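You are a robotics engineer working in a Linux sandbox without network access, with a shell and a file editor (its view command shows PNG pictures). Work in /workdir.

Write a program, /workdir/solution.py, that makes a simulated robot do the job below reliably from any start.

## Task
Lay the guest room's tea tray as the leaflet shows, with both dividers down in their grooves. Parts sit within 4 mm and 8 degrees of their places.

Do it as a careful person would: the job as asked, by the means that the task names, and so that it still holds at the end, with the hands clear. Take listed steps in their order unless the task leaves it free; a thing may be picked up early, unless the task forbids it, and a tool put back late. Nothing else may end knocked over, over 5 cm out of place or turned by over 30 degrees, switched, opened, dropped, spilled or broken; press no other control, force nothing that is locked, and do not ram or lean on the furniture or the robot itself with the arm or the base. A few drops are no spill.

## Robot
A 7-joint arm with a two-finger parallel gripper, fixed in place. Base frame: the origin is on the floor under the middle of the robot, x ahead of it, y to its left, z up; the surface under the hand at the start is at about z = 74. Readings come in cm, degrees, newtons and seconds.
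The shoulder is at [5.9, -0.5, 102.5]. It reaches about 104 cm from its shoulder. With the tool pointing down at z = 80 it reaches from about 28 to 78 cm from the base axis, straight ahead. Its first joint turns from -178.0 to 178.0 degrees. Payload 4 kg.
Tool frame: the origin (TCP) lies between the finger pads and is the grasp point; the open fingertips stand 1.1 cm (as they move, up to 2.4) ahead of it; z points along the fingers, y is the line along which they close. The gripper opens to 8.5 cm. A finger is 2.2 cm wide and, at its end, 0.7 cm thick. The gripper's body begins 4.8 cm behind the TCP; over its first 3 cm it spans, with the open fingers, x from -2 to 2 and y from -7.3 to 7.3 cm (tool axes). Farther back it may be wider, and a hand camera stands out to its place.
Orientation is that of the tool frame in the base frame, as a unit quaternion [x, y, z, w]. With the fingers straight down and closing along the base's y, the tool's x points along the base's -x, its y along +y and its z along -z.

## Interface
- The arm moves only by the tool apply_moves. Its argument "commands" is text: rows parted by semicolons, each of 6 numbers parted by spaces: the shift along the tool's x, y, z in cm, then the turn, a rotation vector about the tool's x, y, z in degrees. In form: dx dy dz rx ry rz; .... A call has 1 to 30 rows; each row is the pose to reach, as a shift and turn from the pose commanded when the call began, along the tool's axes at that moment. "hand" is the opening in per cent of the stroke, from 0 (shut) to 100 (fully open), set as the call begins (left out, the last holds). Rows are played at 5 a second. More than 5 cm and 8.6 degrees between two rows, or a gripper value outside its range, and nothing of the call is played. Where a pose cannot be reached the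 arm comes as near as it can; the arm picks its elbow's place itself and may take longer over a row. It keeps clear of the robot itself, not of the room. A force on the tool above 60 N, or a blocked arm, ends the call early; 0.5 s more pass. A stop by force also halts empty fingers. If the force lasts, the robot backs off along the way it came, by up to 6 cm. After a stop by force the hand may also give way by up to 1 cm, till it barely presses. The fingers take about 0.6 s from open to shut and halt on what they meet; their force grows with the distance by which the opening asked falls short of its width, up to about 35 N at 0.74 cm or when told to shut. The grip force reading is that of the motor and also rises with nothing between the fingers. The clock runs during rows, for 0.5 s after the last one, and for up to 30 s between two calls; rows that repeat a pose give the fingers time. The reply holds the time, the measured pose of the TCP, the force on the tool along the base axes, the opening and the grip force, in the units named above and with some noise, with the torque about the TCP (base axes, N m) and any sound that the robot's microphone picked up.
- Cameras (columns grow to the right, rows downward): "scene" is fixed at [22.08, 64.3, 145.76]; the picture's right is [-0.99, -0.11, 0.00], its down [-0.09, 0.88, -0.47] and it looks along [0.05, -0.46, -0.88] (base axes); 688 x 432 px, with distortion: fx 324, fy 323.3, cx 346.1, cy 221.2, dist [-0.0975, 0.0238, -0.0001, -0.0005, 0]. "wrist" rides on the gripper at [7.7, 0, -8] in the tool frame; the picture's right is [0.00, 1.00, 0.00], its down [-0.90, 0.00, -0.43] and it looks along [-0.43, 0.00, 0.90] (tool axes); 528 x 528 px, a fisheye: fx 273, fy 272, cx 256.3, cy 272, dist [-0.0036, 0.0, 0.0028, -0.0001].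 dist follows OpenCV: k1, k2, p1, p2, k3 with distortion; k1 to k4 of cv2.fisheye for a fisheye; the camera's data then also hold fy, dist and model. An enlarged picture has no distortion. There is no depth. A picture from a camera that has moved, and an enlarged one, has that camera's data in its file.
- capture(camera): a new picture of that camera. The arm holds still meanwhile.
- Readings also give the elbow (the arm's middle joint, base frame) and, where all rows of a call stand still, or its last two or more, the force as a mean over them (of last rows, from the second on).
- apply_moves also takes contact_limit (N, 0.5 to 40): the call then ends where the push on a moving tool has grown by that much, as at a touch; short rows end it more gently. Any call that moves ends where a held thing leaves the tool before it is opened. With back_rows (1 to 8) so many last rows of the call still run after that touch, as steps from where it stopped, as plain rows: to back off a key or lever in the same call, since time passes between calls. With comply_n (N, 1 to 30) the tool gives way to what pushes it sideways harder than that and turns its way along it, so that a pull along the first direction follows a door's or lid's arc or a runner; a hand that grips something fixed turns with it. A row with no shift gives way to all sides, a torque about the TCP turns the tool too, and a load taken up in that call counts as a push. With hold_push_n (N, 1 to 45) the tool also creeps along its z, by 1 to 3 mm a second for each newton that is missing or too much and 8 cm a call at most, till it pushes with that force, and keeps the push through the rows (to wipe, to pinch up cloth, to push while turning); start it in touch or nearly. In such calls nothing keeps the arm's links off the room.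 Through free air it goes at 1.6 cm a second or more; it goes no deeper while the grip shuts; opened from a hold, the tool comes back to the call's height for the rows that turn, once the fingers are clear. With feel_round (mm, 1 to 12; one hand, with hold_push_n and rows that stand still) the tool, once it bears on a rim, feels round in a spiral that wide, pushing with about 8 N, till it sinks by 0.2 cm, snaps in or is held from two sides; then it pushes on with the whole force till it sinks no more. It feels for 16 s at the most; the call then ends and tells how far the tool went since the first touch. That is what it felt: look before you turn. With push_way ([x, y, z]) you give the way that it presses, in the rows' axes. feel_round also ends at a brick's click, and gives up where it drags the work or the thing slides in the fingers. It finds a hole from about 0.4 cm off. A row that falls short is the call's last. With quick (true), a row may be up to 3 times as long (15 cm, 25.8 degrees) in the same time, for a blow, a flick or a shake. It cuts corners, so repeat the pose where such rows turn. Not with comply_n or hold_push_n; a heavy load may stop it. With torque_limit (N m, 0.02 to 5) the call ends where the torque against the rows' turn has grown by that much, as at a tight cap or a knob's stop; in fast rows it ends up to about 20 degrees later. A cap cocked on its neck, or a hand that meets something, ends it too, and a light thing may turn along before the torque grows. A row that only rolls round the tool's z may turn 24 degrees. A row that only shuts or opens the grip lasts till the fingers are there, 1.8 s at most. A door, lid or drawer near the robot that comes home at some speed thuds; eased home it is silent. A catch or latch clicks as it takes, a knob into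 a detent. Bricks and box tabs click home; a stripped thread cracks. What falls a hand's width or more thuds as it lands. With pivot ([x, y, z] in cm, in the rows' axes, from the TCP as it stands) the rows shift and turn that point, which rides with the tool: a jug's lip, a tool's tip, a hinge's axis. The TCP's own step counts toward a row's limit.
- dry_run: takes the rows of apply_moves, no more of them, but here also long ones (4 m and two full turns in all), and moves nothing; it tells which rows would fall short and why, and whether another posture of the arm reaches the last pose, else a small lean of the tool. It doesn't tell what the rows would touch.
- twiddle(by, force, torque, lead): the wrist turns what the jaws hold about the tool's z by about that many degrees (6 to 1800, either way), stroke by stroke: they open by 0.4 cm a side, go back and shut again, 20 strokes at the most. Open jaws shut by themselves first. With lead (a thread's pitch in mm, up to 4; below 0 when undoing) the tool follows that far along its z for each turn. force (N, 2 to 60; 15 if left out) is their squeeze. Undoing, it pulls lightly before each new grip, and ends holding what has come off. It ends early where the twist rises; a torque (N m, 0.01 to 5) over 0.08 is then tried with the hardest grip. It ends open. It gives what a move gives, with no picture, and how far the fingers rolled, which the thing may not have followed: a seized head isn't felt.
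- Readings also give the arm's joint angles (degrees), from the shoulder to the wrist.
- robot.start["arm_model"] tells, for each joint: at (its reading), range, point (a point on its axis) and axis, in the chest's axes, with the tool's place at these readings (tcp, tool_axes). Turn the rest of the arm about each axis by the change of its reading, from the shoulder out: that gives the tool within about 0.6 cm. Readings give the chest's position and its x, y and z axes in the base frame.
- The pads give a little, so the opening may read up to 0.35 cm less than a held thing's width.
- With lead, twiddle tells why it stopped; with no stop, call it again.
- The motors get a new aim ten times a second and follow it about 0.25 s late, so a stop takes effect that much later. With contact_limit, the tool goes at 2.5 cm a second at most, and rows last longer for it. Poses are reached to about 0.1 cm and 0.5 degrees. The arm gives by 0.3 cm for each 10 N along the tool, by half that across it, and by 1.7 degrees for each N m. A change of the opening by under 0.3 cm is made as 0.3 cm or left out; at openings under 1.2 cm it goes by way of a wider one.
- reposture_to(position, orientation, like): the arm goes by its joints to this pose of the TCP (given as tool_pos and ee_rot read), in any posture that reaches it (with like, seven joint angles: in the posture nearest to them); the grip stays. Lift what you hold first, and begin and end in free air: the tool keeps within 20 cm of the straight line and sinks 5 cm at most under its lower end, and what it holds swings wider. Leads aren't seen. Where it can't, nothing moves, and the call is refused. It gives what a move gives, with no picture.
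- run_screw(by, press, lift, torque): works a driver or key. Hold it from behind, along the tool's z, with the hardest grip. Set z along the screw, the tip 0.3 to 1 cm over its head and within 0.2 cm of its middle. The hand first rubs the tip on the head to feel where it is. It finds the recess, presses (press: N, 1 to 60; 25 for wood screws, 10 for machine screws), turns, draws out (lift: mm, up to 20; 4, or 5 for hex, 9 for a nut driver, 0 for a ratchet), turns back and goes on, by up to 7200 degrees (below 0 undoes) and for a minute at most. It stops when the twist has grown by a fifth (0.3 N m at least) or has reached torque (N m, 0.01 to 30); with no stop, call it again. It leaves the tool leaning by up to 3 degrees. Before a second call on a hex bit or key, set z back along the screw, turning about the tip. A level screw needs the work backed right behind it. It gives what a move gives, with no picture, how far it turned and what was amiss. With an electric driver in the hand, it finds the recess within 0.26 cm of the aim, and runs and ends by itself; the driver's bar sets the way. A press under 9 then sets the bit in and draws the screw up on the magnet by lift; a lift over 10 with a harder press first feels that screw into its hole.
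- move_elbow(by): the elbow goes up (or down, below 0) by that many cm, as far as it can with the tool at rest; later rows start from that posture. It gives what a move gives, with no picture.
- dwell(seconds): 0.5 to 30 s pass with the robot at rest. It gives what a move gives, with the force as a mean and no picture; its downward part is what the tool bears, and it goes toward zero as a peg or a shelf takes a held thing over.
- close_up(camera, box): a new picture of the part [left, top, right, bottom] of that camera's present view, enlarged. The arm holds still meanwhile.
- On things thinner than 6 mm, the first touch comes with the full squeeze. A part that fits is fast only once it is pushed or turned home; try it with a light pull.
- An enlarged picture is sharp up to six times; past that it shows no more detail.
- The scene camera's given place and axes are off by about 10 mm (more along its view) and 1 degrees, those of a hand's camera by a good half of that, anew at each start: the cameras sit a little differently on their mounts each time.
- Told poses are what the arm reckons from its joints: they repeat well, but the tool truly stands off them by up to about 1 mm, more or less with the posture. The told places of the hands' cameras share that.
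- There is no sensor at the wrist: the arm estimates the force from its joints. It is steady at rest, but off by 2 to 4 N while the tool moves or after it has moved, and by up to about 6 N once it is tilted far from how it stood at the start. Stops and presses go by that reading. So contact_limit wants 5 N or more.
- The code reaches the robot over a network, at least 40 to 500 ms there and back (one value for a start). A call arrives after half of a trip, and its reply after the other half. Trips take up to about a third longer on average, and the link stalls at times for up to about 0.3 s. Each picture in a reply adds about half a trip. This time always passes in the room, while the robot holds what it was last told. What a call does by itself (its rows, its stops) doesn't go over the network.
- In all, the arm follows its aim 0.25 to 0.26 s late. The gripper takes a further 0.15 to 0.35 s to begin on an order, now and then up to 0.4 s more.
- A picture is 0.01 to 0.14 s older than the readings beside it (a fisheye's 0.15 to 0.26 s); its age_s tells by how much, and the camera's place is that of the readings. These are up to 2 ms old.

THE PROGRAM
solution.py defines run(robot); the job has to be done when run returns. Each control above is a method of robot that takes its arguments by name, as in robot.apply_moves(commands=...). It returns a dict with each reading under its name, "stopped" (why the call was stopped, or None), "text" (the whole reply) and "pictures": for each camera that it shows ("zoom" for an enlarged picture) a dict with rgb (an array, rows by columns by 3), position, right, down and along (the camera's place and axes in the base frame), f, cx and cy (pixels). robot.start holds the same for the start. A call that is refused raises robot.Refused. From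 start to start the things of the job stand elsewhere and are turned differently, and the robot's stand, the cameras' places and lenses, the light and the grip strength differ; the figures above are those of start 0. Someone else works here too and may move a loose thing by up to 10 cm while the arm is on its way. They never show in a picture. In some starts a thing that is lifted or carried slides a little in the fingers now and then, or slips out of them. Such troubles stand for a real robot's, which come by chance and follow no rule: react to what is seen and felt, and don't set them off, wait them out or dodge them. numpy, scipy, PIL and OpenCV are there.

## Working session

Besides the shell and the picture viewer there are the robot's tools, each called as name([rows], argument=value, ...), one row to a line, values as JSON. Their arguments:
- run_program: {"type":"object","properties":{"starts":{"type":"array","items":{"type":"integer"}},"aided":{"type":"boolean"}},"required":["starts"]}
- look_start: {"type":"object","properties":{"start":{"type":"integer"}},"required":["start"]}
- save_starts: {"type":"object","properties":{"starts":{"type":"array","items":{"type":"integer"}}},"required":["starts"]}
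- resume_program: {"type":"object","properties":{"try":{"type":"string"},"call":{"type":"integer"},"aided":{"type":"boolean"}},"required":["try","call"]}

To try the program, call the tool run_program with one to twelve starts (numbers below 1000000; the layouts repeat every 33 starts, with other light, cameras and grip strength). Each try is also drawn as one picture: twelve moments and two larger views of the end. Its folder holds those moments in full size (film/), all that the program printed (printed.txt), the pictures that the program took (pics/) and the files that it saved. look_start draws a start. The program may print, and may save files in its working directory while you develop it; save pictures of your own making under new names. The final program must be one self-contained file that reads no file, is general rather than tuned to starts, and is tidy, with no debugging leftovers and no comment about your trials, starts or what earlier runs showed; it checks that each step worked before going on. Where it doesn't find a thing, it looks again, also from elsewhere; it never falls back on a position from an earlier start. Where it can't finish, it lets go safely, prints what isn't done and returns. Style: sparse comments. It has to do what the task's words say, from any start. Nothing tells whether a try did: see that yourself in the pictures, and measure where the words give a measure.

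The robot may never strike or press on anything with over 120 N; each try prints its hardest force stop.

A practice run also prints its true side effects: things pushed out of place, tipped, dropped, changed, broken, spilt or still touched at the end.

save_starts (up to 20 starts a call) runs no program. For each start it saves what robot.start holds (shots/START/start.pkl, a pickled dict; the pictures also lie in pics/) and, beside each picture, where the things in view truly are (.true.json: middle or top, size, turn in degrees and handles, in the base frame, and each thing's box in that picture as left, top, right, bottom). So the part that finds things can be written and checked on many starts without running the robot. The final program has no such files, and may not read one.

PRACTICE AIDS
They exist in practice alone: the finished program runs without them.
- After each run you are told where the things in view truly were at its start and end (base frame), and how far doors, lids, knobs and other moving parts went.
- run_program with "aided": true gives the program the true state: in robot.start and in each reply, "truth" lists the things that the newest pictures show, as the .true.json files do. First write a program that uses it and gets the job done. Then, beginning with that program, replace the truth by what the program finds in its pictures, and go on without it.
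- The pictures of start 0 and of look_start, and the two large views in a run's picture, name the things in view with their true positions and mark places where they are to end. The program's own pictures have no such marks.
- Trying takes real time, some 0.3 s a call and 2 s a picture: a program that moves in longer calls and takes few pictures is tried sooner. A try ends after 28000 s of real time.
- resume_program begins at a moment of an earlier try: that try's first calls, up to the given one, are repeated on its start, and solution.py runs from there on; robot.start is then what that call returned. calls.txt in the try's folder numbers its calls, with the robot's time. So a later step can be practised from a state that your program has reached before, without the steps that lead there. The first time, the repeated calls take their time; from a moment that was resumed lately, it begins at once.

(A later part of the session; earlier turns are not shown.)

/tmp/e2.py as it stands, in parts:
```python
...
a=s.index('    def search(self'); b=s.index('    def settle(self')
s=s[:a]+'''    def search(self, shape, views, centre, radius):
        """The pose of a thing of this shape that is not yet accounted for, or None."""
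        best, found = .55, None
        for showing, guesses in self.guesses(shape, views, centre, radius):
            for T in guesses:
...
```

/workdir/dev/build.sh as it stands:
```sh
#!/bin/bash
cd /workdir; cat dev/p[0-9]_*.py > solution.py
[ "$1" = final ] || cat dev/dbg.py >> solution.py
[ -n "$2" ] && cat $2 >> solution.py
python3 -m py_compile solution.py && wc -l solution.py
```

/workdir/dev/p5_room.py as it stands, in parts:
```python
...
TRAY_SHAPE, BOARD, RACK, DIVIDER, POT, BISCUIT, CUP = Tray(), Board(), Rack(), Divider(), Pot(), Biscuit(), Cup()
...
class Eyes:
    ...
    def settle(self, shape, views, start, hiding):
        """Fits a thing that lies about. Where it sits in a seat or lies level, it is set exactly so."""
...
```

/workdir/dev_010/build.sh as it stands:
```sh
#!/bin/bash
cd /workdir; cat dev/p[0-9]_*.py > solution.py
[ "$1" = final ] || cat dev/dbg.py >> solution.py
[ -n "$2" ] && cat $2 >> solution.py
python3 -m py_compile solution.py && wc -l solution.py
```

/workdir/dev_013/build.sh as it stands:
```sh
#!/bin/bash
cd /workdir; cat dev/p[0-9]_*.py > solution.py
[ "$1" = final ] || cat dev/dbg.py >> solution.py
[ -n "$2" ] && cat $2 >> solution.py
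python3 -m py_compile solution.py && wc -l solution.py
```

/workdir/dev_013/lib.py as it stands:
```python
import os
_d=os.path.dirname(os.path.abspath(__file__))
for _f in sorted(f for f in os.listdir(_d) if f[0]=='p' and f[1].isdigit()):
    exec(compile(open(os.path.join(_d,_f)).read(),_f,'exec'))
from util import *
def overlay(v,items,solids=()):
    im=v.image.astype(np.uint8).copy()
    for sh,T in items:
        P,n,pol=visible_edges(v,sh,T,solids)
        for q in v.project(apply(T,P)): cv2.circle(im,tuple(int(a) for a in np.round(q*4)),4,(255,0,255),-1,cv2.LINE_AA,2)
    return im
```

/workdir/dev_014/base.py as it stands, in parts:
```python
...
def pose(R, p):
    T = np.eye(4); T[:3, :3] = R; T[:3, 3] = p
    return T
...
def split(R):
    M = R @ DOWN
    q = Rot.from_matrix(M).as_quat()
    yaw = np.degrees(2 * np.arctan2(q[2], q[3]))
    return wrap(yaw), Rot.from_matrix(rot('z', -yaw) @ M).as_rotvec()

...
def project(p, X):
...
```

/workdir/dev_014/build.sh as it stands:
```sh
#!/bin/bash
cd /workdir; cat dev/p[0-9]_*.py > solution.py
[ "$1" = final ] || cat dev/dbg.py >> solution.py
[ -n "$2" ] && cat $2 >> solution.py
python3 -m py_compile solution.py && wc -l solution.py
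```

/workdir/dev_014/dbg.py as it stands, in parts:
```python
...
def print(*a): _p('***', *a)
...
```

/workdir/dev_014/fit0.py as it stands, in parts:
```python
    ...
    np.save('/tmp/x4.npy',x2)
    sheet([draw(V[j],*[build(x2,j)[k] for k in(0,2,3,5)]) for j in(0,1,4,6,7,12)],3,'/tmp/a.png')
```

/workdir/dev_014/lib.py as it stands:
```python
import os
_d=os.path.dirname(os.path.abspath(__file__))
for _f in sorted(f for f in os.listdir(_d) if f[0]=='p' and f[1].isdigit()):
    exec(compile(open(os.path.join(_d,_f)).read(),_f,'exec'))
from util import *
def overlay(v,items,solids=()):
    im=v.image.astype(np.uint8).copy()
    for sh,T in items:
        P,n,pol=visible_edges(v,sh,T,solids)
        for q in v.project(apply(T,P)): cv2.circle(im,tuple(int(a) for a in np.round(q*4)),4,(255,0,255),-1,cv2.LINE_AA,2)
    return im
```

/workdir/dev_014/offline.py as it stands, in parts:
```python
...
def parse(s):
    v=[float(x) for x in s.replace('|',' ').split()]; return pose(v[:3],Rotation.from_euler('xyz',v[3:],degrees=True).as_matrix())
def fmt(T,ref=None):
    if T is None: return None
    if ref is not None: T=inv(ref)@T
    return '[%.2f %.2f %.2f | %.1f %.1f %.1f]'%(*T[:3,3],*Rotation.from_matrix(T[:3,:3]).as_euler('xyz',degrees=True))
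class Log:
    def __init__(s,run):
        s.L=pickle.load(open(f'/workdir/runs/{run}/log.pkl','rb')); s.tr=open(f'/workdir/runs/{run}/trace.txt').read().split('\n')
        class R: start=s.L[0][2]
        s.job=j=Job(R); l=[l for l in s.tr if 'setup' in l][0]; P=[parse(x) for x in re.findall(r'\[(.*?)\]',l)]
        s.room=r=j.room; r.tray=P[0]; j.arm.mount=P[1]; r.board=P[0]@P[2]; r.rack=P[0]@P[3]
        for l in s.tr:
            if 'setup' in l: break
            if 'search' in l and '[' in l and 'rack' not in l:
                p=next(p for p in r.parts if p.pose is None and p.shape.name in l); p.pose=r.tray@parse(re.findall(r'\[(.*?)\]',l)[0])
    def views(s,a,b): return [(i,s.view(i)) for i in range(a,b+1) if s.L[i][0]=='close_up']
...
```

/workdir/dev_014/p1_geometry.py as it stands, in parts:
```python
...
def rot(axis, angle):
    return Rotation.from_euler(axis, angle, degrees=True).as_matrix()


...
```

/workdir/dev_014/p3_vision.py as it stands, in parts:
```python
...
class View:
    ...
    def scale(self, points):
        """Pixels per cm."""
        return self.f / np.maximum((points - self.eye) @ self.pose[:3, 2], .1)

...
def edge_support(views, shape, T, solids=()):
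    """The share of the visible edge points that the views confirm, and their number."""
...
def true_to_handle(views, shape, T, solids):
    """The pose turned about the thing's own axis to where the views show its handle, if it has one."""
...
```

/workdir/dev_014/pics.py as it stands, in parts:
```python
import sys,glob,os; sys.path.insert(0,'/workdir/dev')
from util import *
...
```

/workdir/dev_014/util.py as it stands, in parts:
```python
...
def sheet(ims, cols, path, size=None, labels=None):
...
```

```bash
cd /workdir; bash dev/build.sh final; grep -hE 'divider' runs/015_start*/trace.txt | grep -E '\*\*\*|BAD' | grep -vE 'dropped|slipped' | cut -c1-120; for s in 34; do echo == $s; grep -A200 -m1 tipping runs/015_start$s/trace.txt | cut -c1-160 | head -110; done
```

```text
1768 solution.py
 82   190 *** right divider: the divider was not caught
 97   219 *** right divider: the divider was not caught
282   673 *** left divider: the divider cannot be taken where it lies
== 34
 95   199 *** tipping [-33.00 -3.56 2.79 | -90.0 21.0 141.0]
 98   204  refit cup [-26.34 -3.07 3.19 | -0.0 -0.0 -12.8] 0.86/164
101   209  picked open 5.76 force 18.4 inhand [-0.01 -0.02 0.02 | -0.2 0.3 0.4]
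104   218  inhand [-0.03 0.01 0.04 | 1.2 -0.6 1.2] 0.75 F 18.4 1.0s
105   220  lined [-0.02 -0.05 -0.08 | -0.1 0.2 0.2] tray [0.02 -0.02 0.00 | -0.0 -0.0 0.1] 0.94/145
107   222    STOP stopped in row 6: the force on the tool changed by as much a [0.8, -0.4, 0.2] 18.4 5.76
107   224  lowered 0.22 [-0.04 -0.22 -0.04 | 0.0 0.2 0.2] [0.8, -0.4, 0.2]
115   238  search cup [-33.40 -3.71 2.89 | 93.6 22.6 144.2] 0.85 0.99 6.9s
117   248  plan none 0.2s
117   248  plan none 3.9s
117   248 *** left cup: the cup cannot be taken where it lies
124   265  search cup [-33.42 -3.70 2.86 | 93.4 22.5 144.3] 0.85 0.98 5.8s
126   273  plan none 0.2s
126   273  plan cup cost 161/45 w 5.7 gap 0.90 lean 34 60 twist -54 -120 to [-33.00 -3.56 3.19 | -0.0 0.0 89.9] 3.0s
129   285  refit cup [-33.47 -3.69 2.86 | 93.6 23.5 143.6] 0.49/202
133   292  picked open 5.53 force 18.3 inhand [0.03 -0.06 0.08 | -0.3 -0.1 -0.1]
135   298 *** left cup: the cup cannot be made out in the fingers
137   304  inhand [0.11 -0.20 0.05 | 4.6 3.9 -2.7] 0.45 F 17.2 1.1s
139   306  inhand [0.09 -0.14 0.06 | -0.3 -0.1 -0.1] 0.35 F 16.7 1.0s
141   308  inhand [0.22 -0.67 0.12 | -1.7 2.8 -2.9] 0.51 F 16.8 0.9s
143   310  inhand [-0.19 -0.20 0.10 | 5.7 8.4 -2.3] 0.52 F 17.3 1.0s
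144   312  lined [0.04 0.01 -0.06 | 0.1 0.1 -0.2] tray [-0.08 0.07 -0.00 | 0.0 -0.0 0.2] 0.88/76
146   314    STOP stopped in row 6: the force on the tool changed by as much a [-1.4, 0.0, -0.2] 17.3 5.43
146   316  lowered 0.34 [-0.12 0.33 0.09 | -0.0 -0.2 -0.0] [-1.4, 0.0, -0.2]
150   321  plan cup cost 135/23 w 5.7 gap 0.90 lean 53 37 twist 128 97 to [-9.80 -4.80 4.30 | 0.0 0.0 180.0] 0.2s
154   331  refit cup [-33.48 -3.28 3.06 | 90.5 24.7 139.9] 0.53/216
154   331  plan none 0.2s
154   331  plan cup cost 141/23 w 5.7 gap 0.90 lean 36 60 twist -51 -107 to [-33.00 -3.56 3.19 | -0.0 0.0 89.9] 3.6s
158   344  refit cup [-33.48 -3.28 2.99 | 96.8 23.8 140.6] 0.50/198
158   344  plan none 0.2s
158   344  plan cup cost 169/45 w 5.7 gap 0.90 lean 37 60 twist -58 -120 to [-33.00 -3.56 3.19 | -0.0 0.0 89.9] 2.7s
161   351  refit cup [-33.53 -3.31 2.95 | 95.4 24.0 140.0] 0.50/199
165   358  picked open 5.53 force 18.3 inhand [-0.03 0.05 -0.03 | 0.5 0.2 0.1]
167   363  inhand [0.05 0.00 -0.51 | 0.5 0.2 0.1] 0.30 F 17.5 0.9s
169   365  inhand [0.02 0.01 -0.50 | 0.5 0.2 0.1] 0.29 F 18.1 0.9s
170   367  lined [-0.04 0.05 0.02 | -0.1 -0.1 0.4] tray [0.02 0.01 -0.00 | 0.0 -0.0 0.0] 0.89/43
172   371  lowered 0.01 [-0.03 -0.00 0.00 | 0.4 -0.0 -0.2] [1.8, -2.1, 0.0]
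176   377  plan cup cost 5/0 w 5.7 gap 0.90 lean 0 0 twist -39 76 to [-9.80 -4.80 4.30 | 0.0 0.0 180.0] 0.1s
179   382  refit cup [-32.92 -3.55 2.56 | -0.8 -4.4 90.3] 0.54/195
183   388  picked open 5.47 force 18.3 inhand [-0.03 0.00 0.08 | 0.1 -0.0 0.1]
185   393  inhand [-0.02 0.01 0.29 | 0.1 -0.0 0.1] 0.61 F 18.1 1.0s
186   395  lined [-0.01 0.01 -0.00 | 0.1 0.3 0.3] tray [0.05 -0.03 0.05 | 0.1 0.0 -0.1] 0.85/112
188   399  lowered -0.08 [-0.02 0.02 -0.08 | 0.3 -0.1 0.3] [0.5, -0.7, -1.6]
194   408  INSPECT left cup BAD None 0.33/419 tray [0.03 -0.03 0.01 | -0.0 0.0 0.0] 0.86/260
200   421  search cup [-10.07 -21.46 2.78 | 94.9 18.4 -85.3] 0.61 0.90 33.5s
202   453  refit cup None 0.43/135
202   453 *** left cup: something has been moved
209   466  search cup [-9.74 -4.84 4.11 | 4.0 5.1 179.9] 0.62 0.99 29.4s
211   498  plan cup cost 4/0 w 5.7 gap 0.90 lean 7 0 twist 74 76 to [-9.80 -4.80 4.30 | 0.0 0.0 180.0] 0.0s
214   506  refit cup None 0.38/201
214   506 *** left cup: the cup is no longer there
221   520  search cup [-5.53 -19.88 2.80 | 90.0 21.0 42.4] 0.56 0.81 31.4s
223   553 *** tipping [-33.00 -3.56 2.79 | -90.0 21.0 -67.9]
227   565  refit cup [23.60 8.26 3.19 | -0.0 -0.0 -29.8] 0.86/191
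230   570  picked open 5.72 force 19.0 inhand [-0.01 -0.01 -0.06 | -0.1 0.4 0.1]
233   581  inhand [1.26 1.62 -0.09 | 5.4 -4.1 -0.6] 0.51 F 18.2 0.7s
235   583  inhand [1.18 1.35 0.03 | 4.4 -4.8 0.3] 0.39 F 18.0 0.7s
236   585  lined [-0.03 -0.04 0.02 | -0.1 0.3 -0.3] tray [-0.02 -0.00 0.00 | -0.0 -0.0 -0.1] 0.74/304
238   588  lowered -0.11 [0.07 0.09 0.07 | -0.0 -0.1 -0.1] [-3.7, 0.4, -2.9]
246   605  search cup [-30.50 -2.96 2.81 | 95.5 22.6 -62.5] 0.86 1.00 5.5s
248   613  refit cup None 0.46/124
248   613 *** right cup: something has been moved
255   626  search cup [-9.77 -4.42 4.30 | 90.0 21.0 176.2] 0.61 0.93 31.6s
257   658  plan none 0.1s
257   658  plan cup cost 156/45 w 5.7 gap 0.90 lean 31 60 twist -9 -111 to [22.99 0.47 3.19 | -0.0 -0.0 44.9] 1.4s
260   666  refit cup None 0.34/190
260   666 *** right cup: the cup is no longer there
267   682  search cup [-9.67 -4.53 4.30 | 90.0 -42.0 151.5] 0.56 0.95 32.2s
269   715  plan none 0.3s
269   715  plan cup cost 128/20 w 5.7 gap 0.90 lean 31 60 twist -41 120 to [-21.00 -5.55 3.19 | -0.0 -0.0 -0.1] 4.8s
272   728  refit cup None 0.30/203
272   728 *** right cup: the cup is no longer there
279   743  search cup [-9.72 -21.74 1.89 | 90.0 -87.0 -87.7] 0.61 0.87 32.4s
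281   775  refit cup None 0.48/128
281   775 *** right cup: something has been moved
288   788  search cup [-9.94 -4.71 3.90 | 97.3 15.7 -146.9] 0.55 0.89 24.1s
290   815  plan none 0.0s
290   815  plan cup cost 276/45 w 5.7 gap 0.90 lean 18 17 twist 24 114 to [22.99 0.47 2.79 | 90.0 21.0 -90.1] 2.8s
293   824  refit cup None 0.38/128
293   824 *** right cup: the cup is no longer there
300   840  search cup [-12.08 -21.94 1.41 | 94.0 23.8 -84.3] 0.58 0.97 32.2s
302   872  refit cup None 0.42/147
302   872 *** right cup: something has been moved
309   886  search cup [-9.68 -4.45 4.30 | 90.0 21.0 165.9] 0.54 0.91 18.9s
311   907  plan none 0.1s
311   907  plan cup cost 276/45 w 5.7 gap 0.90 lean 31 60 twist -16 121 to [-21.00 -5.55 3.19 | 0.0 -0.0 -90.1] 2.0s
314   916  refit cup None 0.40/202
314   916 *** left cup: the cup is no longer there
321   932  search cup [-8.98 -21.91 2.92 | 91.1 18.7 43.7] 0.56 0.88 37.3s
323   964  plan none 0.1s
323   964  plan cup cost 166/45 w 5.7 gap 0.90 lean 36 60 twist 66 110 to [-33.00 -3.56 3.19 | 0.0 -0.0 -90.1] 2.0s
326   971  refit cup None 0.48/197
326   971 *** left cup: the cup is no longer there
333   986  search cup [-30.91 -3.15 2.80 | -90.0 24.0 -64.7] 0.87 1.00 11.6s
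335  1000  plan cup cost 155/41 w 5.7 gap 0.90 lean 55 38 twist 96 -43 to [-9.80 -4.80 4.30 | 0.0 0.0 180.0] 0.3s
339  1009  refit cup [-30.88 -3.13 2.79 | -88.6 22.8 -64.4] 0.72/192
342  1015  picked open 5.72 force 19.7 inhand [-0.01 -0.01 0.01 | -0.0 -0.2 0.2]
344  1022  inhand [0.71 0.59 -0.22 | 15.1 -15.8 -0.7] 0.53 F 18.6 0.9s
346  1025  inhand [1.22 1.27 0.96 | 35.7 -31.0 -8.3] 0.73 F 18.7 0.9s
348  1027  inhand [1.14 1.23 1.03 | 36.1 -30.3 -9.3] 0.59 F 19.4 0.9s
349  1029  lined [-0.04 0.07 0.01 | 0.1 0.4 -0.2] tray [0.01 -0.08 0.05 | 0.0 -0.0 -0.0] 0.66/130
350  1029    STOP stopped in row 4: the force on the tool changed by as much a [-0.2, -0.2, 0.4] 18.2 5.6
350  1030  lowered 2.21 [0.06 0.03 2.21 | 0.2 0.3 -0.2] [-0.2, -0.2, 0.4]
352  1031  inhand [1.20 1.22 1.00 | 36.2 -30.3 -9.5] 0.61 F 18.7 0.9s
353  1033  lined [-0.01 -0.03 -0.07 | 0.0 0.0 0.1] tray [0.01 -0.02 0.05 | 0.0 -0.1 -0.1] 0.67/130
354  1033    STOP stopped in row 5: the force on the tool changed by as much a [0.4, -1.3, -0.4] 18.8 5.6
354  1035  lowered 2.12 [0.06 -0.01 2.12 | 0.1 -0.0 0.1] [0.4, -1.3, -0.4]
356  1036  inhand [1.18 1.18 1.04 | 36.4 -29.9 -9.8] 0.59 F 18.5 0.9s
357  1038  lined [0.01 -0.00 -0.02 | -0.0 -0.2 0.2] tray [0.00 -0.06 0.04 | 0.0 -0.0 -0.1] 0.67/133
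358  1038    STOP stopped in row 5: the force on the tool changed by as much a [-1.9, -0.4, 0.5] 18.9 5.6
```

```bash
cd /workdir/dev; cat > /tmp/fl.py <<'E'
import sys; sys.path.insert(0,'/workdir/dev')
from offline import *
ims=[];labs=[]
for run in sys.argv[1:]:
    g=Log(run); r=g.room; e=g.job.eyes; goal=None
    for p in r.parts:
        if p.shape in (CUP,DIVIDER): p.pose=None
    for n,l in enumerate(g.tr):
        if 'tipping' in l: goal=r.tray@parse(re.findall(r'\[(.*?)\]',l)[0])
        if 'search cup' in l and goal is not None:
            k=int(l.split()[0]); vs=[v for _,v in g.views(k-5,k)]
            F=r.tray@parse(re.findall(r'\[(.*?)\]',l)[0]) if '[' in l else None
            more=[int(m.split()[0]) for m in g.tr[n:n+6] if 'refit cup' in m][:1]
            print(run,k,'goal',fmt(goal,r.tray),'found',fmt(F,r.tray))
            if F is not None:
              for name,V in (('search',vs),('+hover',vs+[v for _,v in g.views(k+1,more[0])] if more else vs)):
                row=[]
                for S in (F,F@pose((0,0,.3),rot('x',180))):
                    T=true_to_handle(V,CUP,e.settle(CUP,V,S,[]),[])
                    row.append('%s %.3f (%s)'%('TRUE' if T[:3,2]@goal[:3,2]>0 else 'flip',edge_support(V,CUP,T)[0],' '.join('%.2f'%edge_support([v],CUP,T)[0] for v in V)))
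                print('   ',name,*row)
              for v in V[-4:]:
                c=v.project(F[None,:3,3])[0].astype(int); h=int(6*v.scale(F[:3,3])); im=np.pad(v.image,((300,300),(300,300),(0,0)))
                ims.append(cv2.resize(im[c[1]-h+300:c[1]+h+300,c[0]-h+300:c[0]+h+300],(230,230))); labs.append(f'{run[9:]} {k}')
            goal=None
sheet(ims,8,'/tmp/a.png',None,labs)
E
python3 /tmp/fl.py 015_start{33,34,37,38,41,45}
```

```text
015_start33 116 goal [-26.98 -13.44 2.81 | -90.0 21.0 95.2] found [-27.45 -13.38 2.86 | 93.8 22.9 99.6]
    search flip 0.840 (0.84 0.81 0.81) TRUE 0.699 (0.70 0.68 0.67)
    +hover flip 0.825 (0.84 0.81 0.81 0.84 0.70) TRUE 0.845 (0.84 0.86 0.82 0.84 0.74)
015_start33 218 goal [-26.98 -13.44 2.81 | -90.0 21.0 98.2] found [-27.55 -13.36 2.89 | 94.1 23.1 102.7]
    search flip 0.840 (0.80 0.83 0.83) TRUE 0.696 (0.69 0.66 0.69)
    +hover flip 0.803 (0.80 0.83 0.82 0.85 0.63) TRUE 0.849 (0.83 0.87 0.83 0.85 0.75)
015_start34 115 goal [-33.00 -3.56 2.79 | -90.0 21.0 141.0] found [-33.40 -3.71 2.89 | 93.6 22.6 144.2]
    search flip 0.845 (0.83 0.82 0.83) TRUE 0.866 (0.88 0.82 0.83)
    +hover flip 0.845 (0.83 0.82 0.83) TRUE 0.866 (0.88 0.82 0.83)
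015_start34 246 goal [-33.00 -3.56 2.79 | -90.0 21.0 -67.9] found [-30.50 -2.96 2.81 | 95.5 22.6 -62.5]
    search flip 0.841 (0.85 0.80 0.80) TRUE 0.845 (0.86 0.76 0.84)
    +hover flip 0.831 (0.83 0.79 0.82 0.75) TRUE 0.837 (0.88 0.76 0.84 0.78)
015_start37 147 goal [21.02 4.44 2.79 | -90.0 21.0 73.5] found [21.06 4.36 2.79 | -90.0 21.0 73.6]
    search TRUE 0.838 (0.77 0.81 0.86) flip 0.756 (0.70 0.75 0.76)
    +hover TRUE 0.826 (0.81 0.80 0.84 0.82 0.64) flip 0.760 (0.75 0.77 0.84 0.77 0.48)
015_start37 177 goal [33.03 8.43 2.79 | -90.0 21.0 174.5] found [32.88 8.02 2.92 | 92.7 23.1 178.0]
    search flip 0.798 (0.77 0.73 0.83) TRUE 0.804 (0.83 0.75 0.78)
    +hover flip 0.723 (0.79 0.74 0.82 0.80 0.49) TRUE 0.798 (0.82 0.77 0.75 0.78 0.77)
015_start38 119 goal [-26.94 -5.51 2.81 | 90.0 21.0 -12.4] found [-26.79 -5.58 2.80 | 90.0 21.0 -13.6]
    search TRUE 0.832 (0.81 0.81 0.82) flip 0.718 (0.68 0.74 0.69)
    +hover TRUE 0.743 (0.80 0.79 0.82 0.81 0.49) flip 0.690 (0.69 0.72 0.67 0.70 0.57)
015_start38 239 goal [-20.95 -13.52 2.81 | 90.0 21.0 140.1] found [-21.09 -13.43 2.80 | 90.0 -51.0 139.3]
    search TRUE 0.768 (0.73 0.74 0.77) flip 0.798 (0.75 0.79 0.80)
    +hover TRUE 0.781 (0.74 0.75 0.76 0.80) flip 0.841 (0.81 0.79 0.84 0.83)
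015_start41 119 goal [-24.96 -5.51 2.82 | 90.0 21.0 -63.5] found [-24.97 -5.54 2.81 | 90.0 21.0 -64.2]
    search TRUE 0.845 (0.85 0.76 0.86) flip 0.797 (0.79 0.77 0.77)
    +hover TRUE 0.769 (0.85 0.79 0.86 0.82 0.53) flip 0.763 (0.83 0.74 0.83 0.80 0.49)
015_start41 162 goal [-24.96 -5.51 2.82 | 90.0 21.0 -57.2] found [-25.00 -5.55 2.81 | 90.0 21.0 -57.5]
    search TRUE 0.839 (0.82 0.80 0.83) flip 0.801 (0.76 0.79 0.80)
    +hover TRUE 0.772 (0.83 0.82 0.84 0.85 0.53) flip 0.729 (0.77 0.79 0.80 0.80 0.42)
015_start45 184 goal [18.98 -13.52 2.80 | 90.0 21.0 -46.5] found [19.03 -13.57 2.80 | 90.0 21.0 -47.1]
    search TRUE 0.841 (0.82 0.81 0.83) flip 0.764 (0.73 0.75 0.76)
    +hover TRUE 0.830 (0.83 0.82 0.83 0.60 0.00) flip 0.813 (0.78 0.80 0.83 0.50 0.00)Traceback (most recent call last):
  File "/tmp/fl.py", line 24, in <module>
    ims.append(cv2.resize(im[c[1]-h+300:c[1]+h+300,c[0]-h+300:c[0]+h+300],(230,230))); labs.append(f'{run[9:]} {k}')
               ~~~~~~~~~~^^^^^^^^^^^^^^^^^^^^^^^^^^^^^^^^^^^^^^^^^^^^^^^^^^^^^^^^^^^
cv2.error: OpenCV(4.12.0) /io/opencv/modules/imgproc/src/resize.cpp:4208: error: (-215:Assertion failed) !ssize.empty() in function 'resize'
```

View /tmp/a.png

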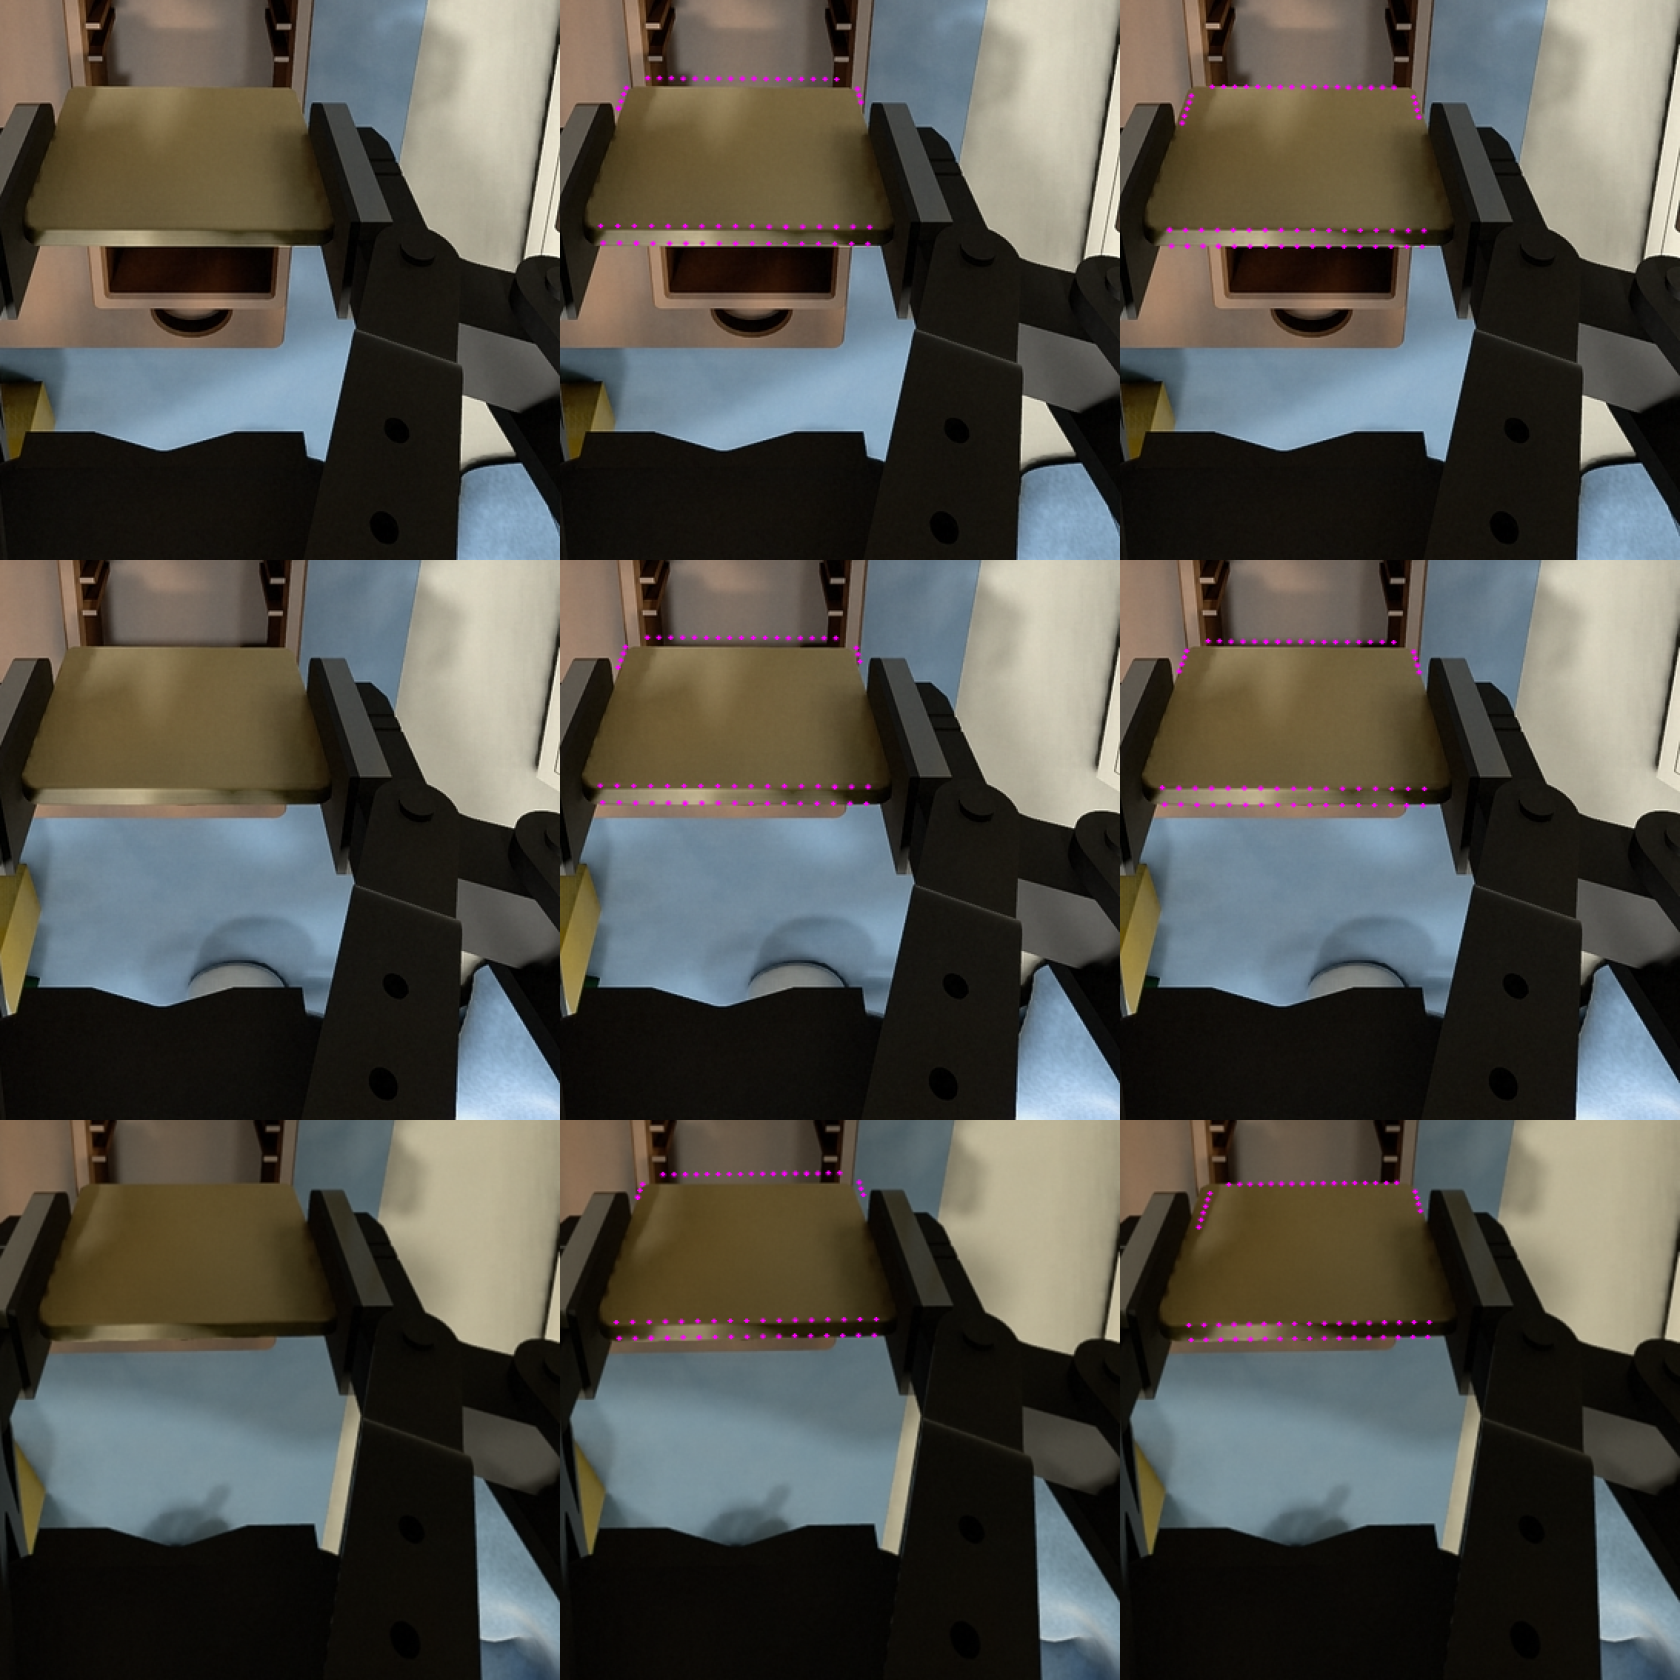

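```bash
cd /workdir; ls; ls dev runs | head -120; wc -l dev/p*.py solution.py; ls /tmp/*.py
```

```text
__pycache__
dev
dev_010
dev_013
dev_014
pics
runs
shots
solution.py
start0
dev:
base.py
build.sh
cal_all.py
cases
cases.py
data.py
dbg.py
e1.py
e2.py
e3.py
e4.py
fit0.py
gather.py
lib.py
offline.py
old
p1_geometry.py
p2_shapes.py
p3_vision.py
p4_arm.py
p5_room.py
p6_plan.py
p7_task.py
pics.py
replay.py
tc.py
util.py
x1.py
x2.py
x3.py
x4.py
x5.py

runs:
001_start0
003_start5
004_start4
005_start1
005_start10
005_start12
005_start2
005_start3
005_start5
005_start6
005_start8
006_start0
007_start0
007_start10
007_start2
008_start0
008_start1
008_start10
008_start12
008_start13
008_start2
008_start3
008_start4
008_start6
009_start0
009_start1
009_start10
009_start12
009_start2
009_start3
009_start4
009_start5
009_start6
009_start7
009_start8
009_start9
010_start12
010_start13
010_start2
010_start4
010_start5
010_start6
010_start7
010_start8
010_start9
011_start12
011_start2
011_start6
012_start0
012_start1
012_start10
012_start11
012_start14
012_start15
012_start3
013_start0
013_start1
013_start11
013_start14
013_start3
013_start7
014_start35
014_start37
014_start38
014_start39
014_start41
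014_start42
014_start45
014_start46
015_start33
015_start34
015_start37
015_start38
015_start39
015_start41
015_start43
015_start45
   125 dev/p1_geometry.py
   297 dev/p2_shapes.py
   390 dev/p3_vision.py
   173 dev/p4_arm.py
   389 dev/p5_room.py
   157 dev/p6_plan.py
   237 dev/p7_task.py
     6 dev/pics.py
  1768 solution.py
  3542 total
/tmp/c1.py
/tmp/c2.py
/tmp/c3.py
/tmp/c4.py
/tmp/calls.py
/tmp/cl.py
/tmp/cups.py
/tmp/e1.py
/tmp/e2.py
/tmp/e3.py
/tmp/e4.py
/tmp/e5.py
/tmp/ed.py
/tmp/f1.py
/tmp/f2.py
/tmp/fake.py
/tmp/fl.py
/tmp/g1.py
/tmp/gr.py
/tmp/gr2.py
/tmp/h.py
/tmp/ih.py
/tmp/ih2.py
/tmp/ih3.py
/tmp/ih4.py
/tmp/ih5.py
/tmp/lp.py
/tmp/m.py
/tmp/m2.py
/tmp/pl.py
/tmp/pl2.py
/tmp/pl3.py
/tmp/po.py
/tmp/r.py
/tmp/reg.py
/tmp/s_dev.py
/tmp/sm.py
/tmp/t.py
/tmp/t10.py
/tmp/t11.py
/tmp/t12.py
/tmp/t13.py
/tmp/t2.py
/tmp/t3.py
/tmp/t7.py
/tmp/t8.py
/tmp/t9.py
/tmp/tr1.py
/tmp/tt.py
/tmp/v.py
/tmp/v2.py
```

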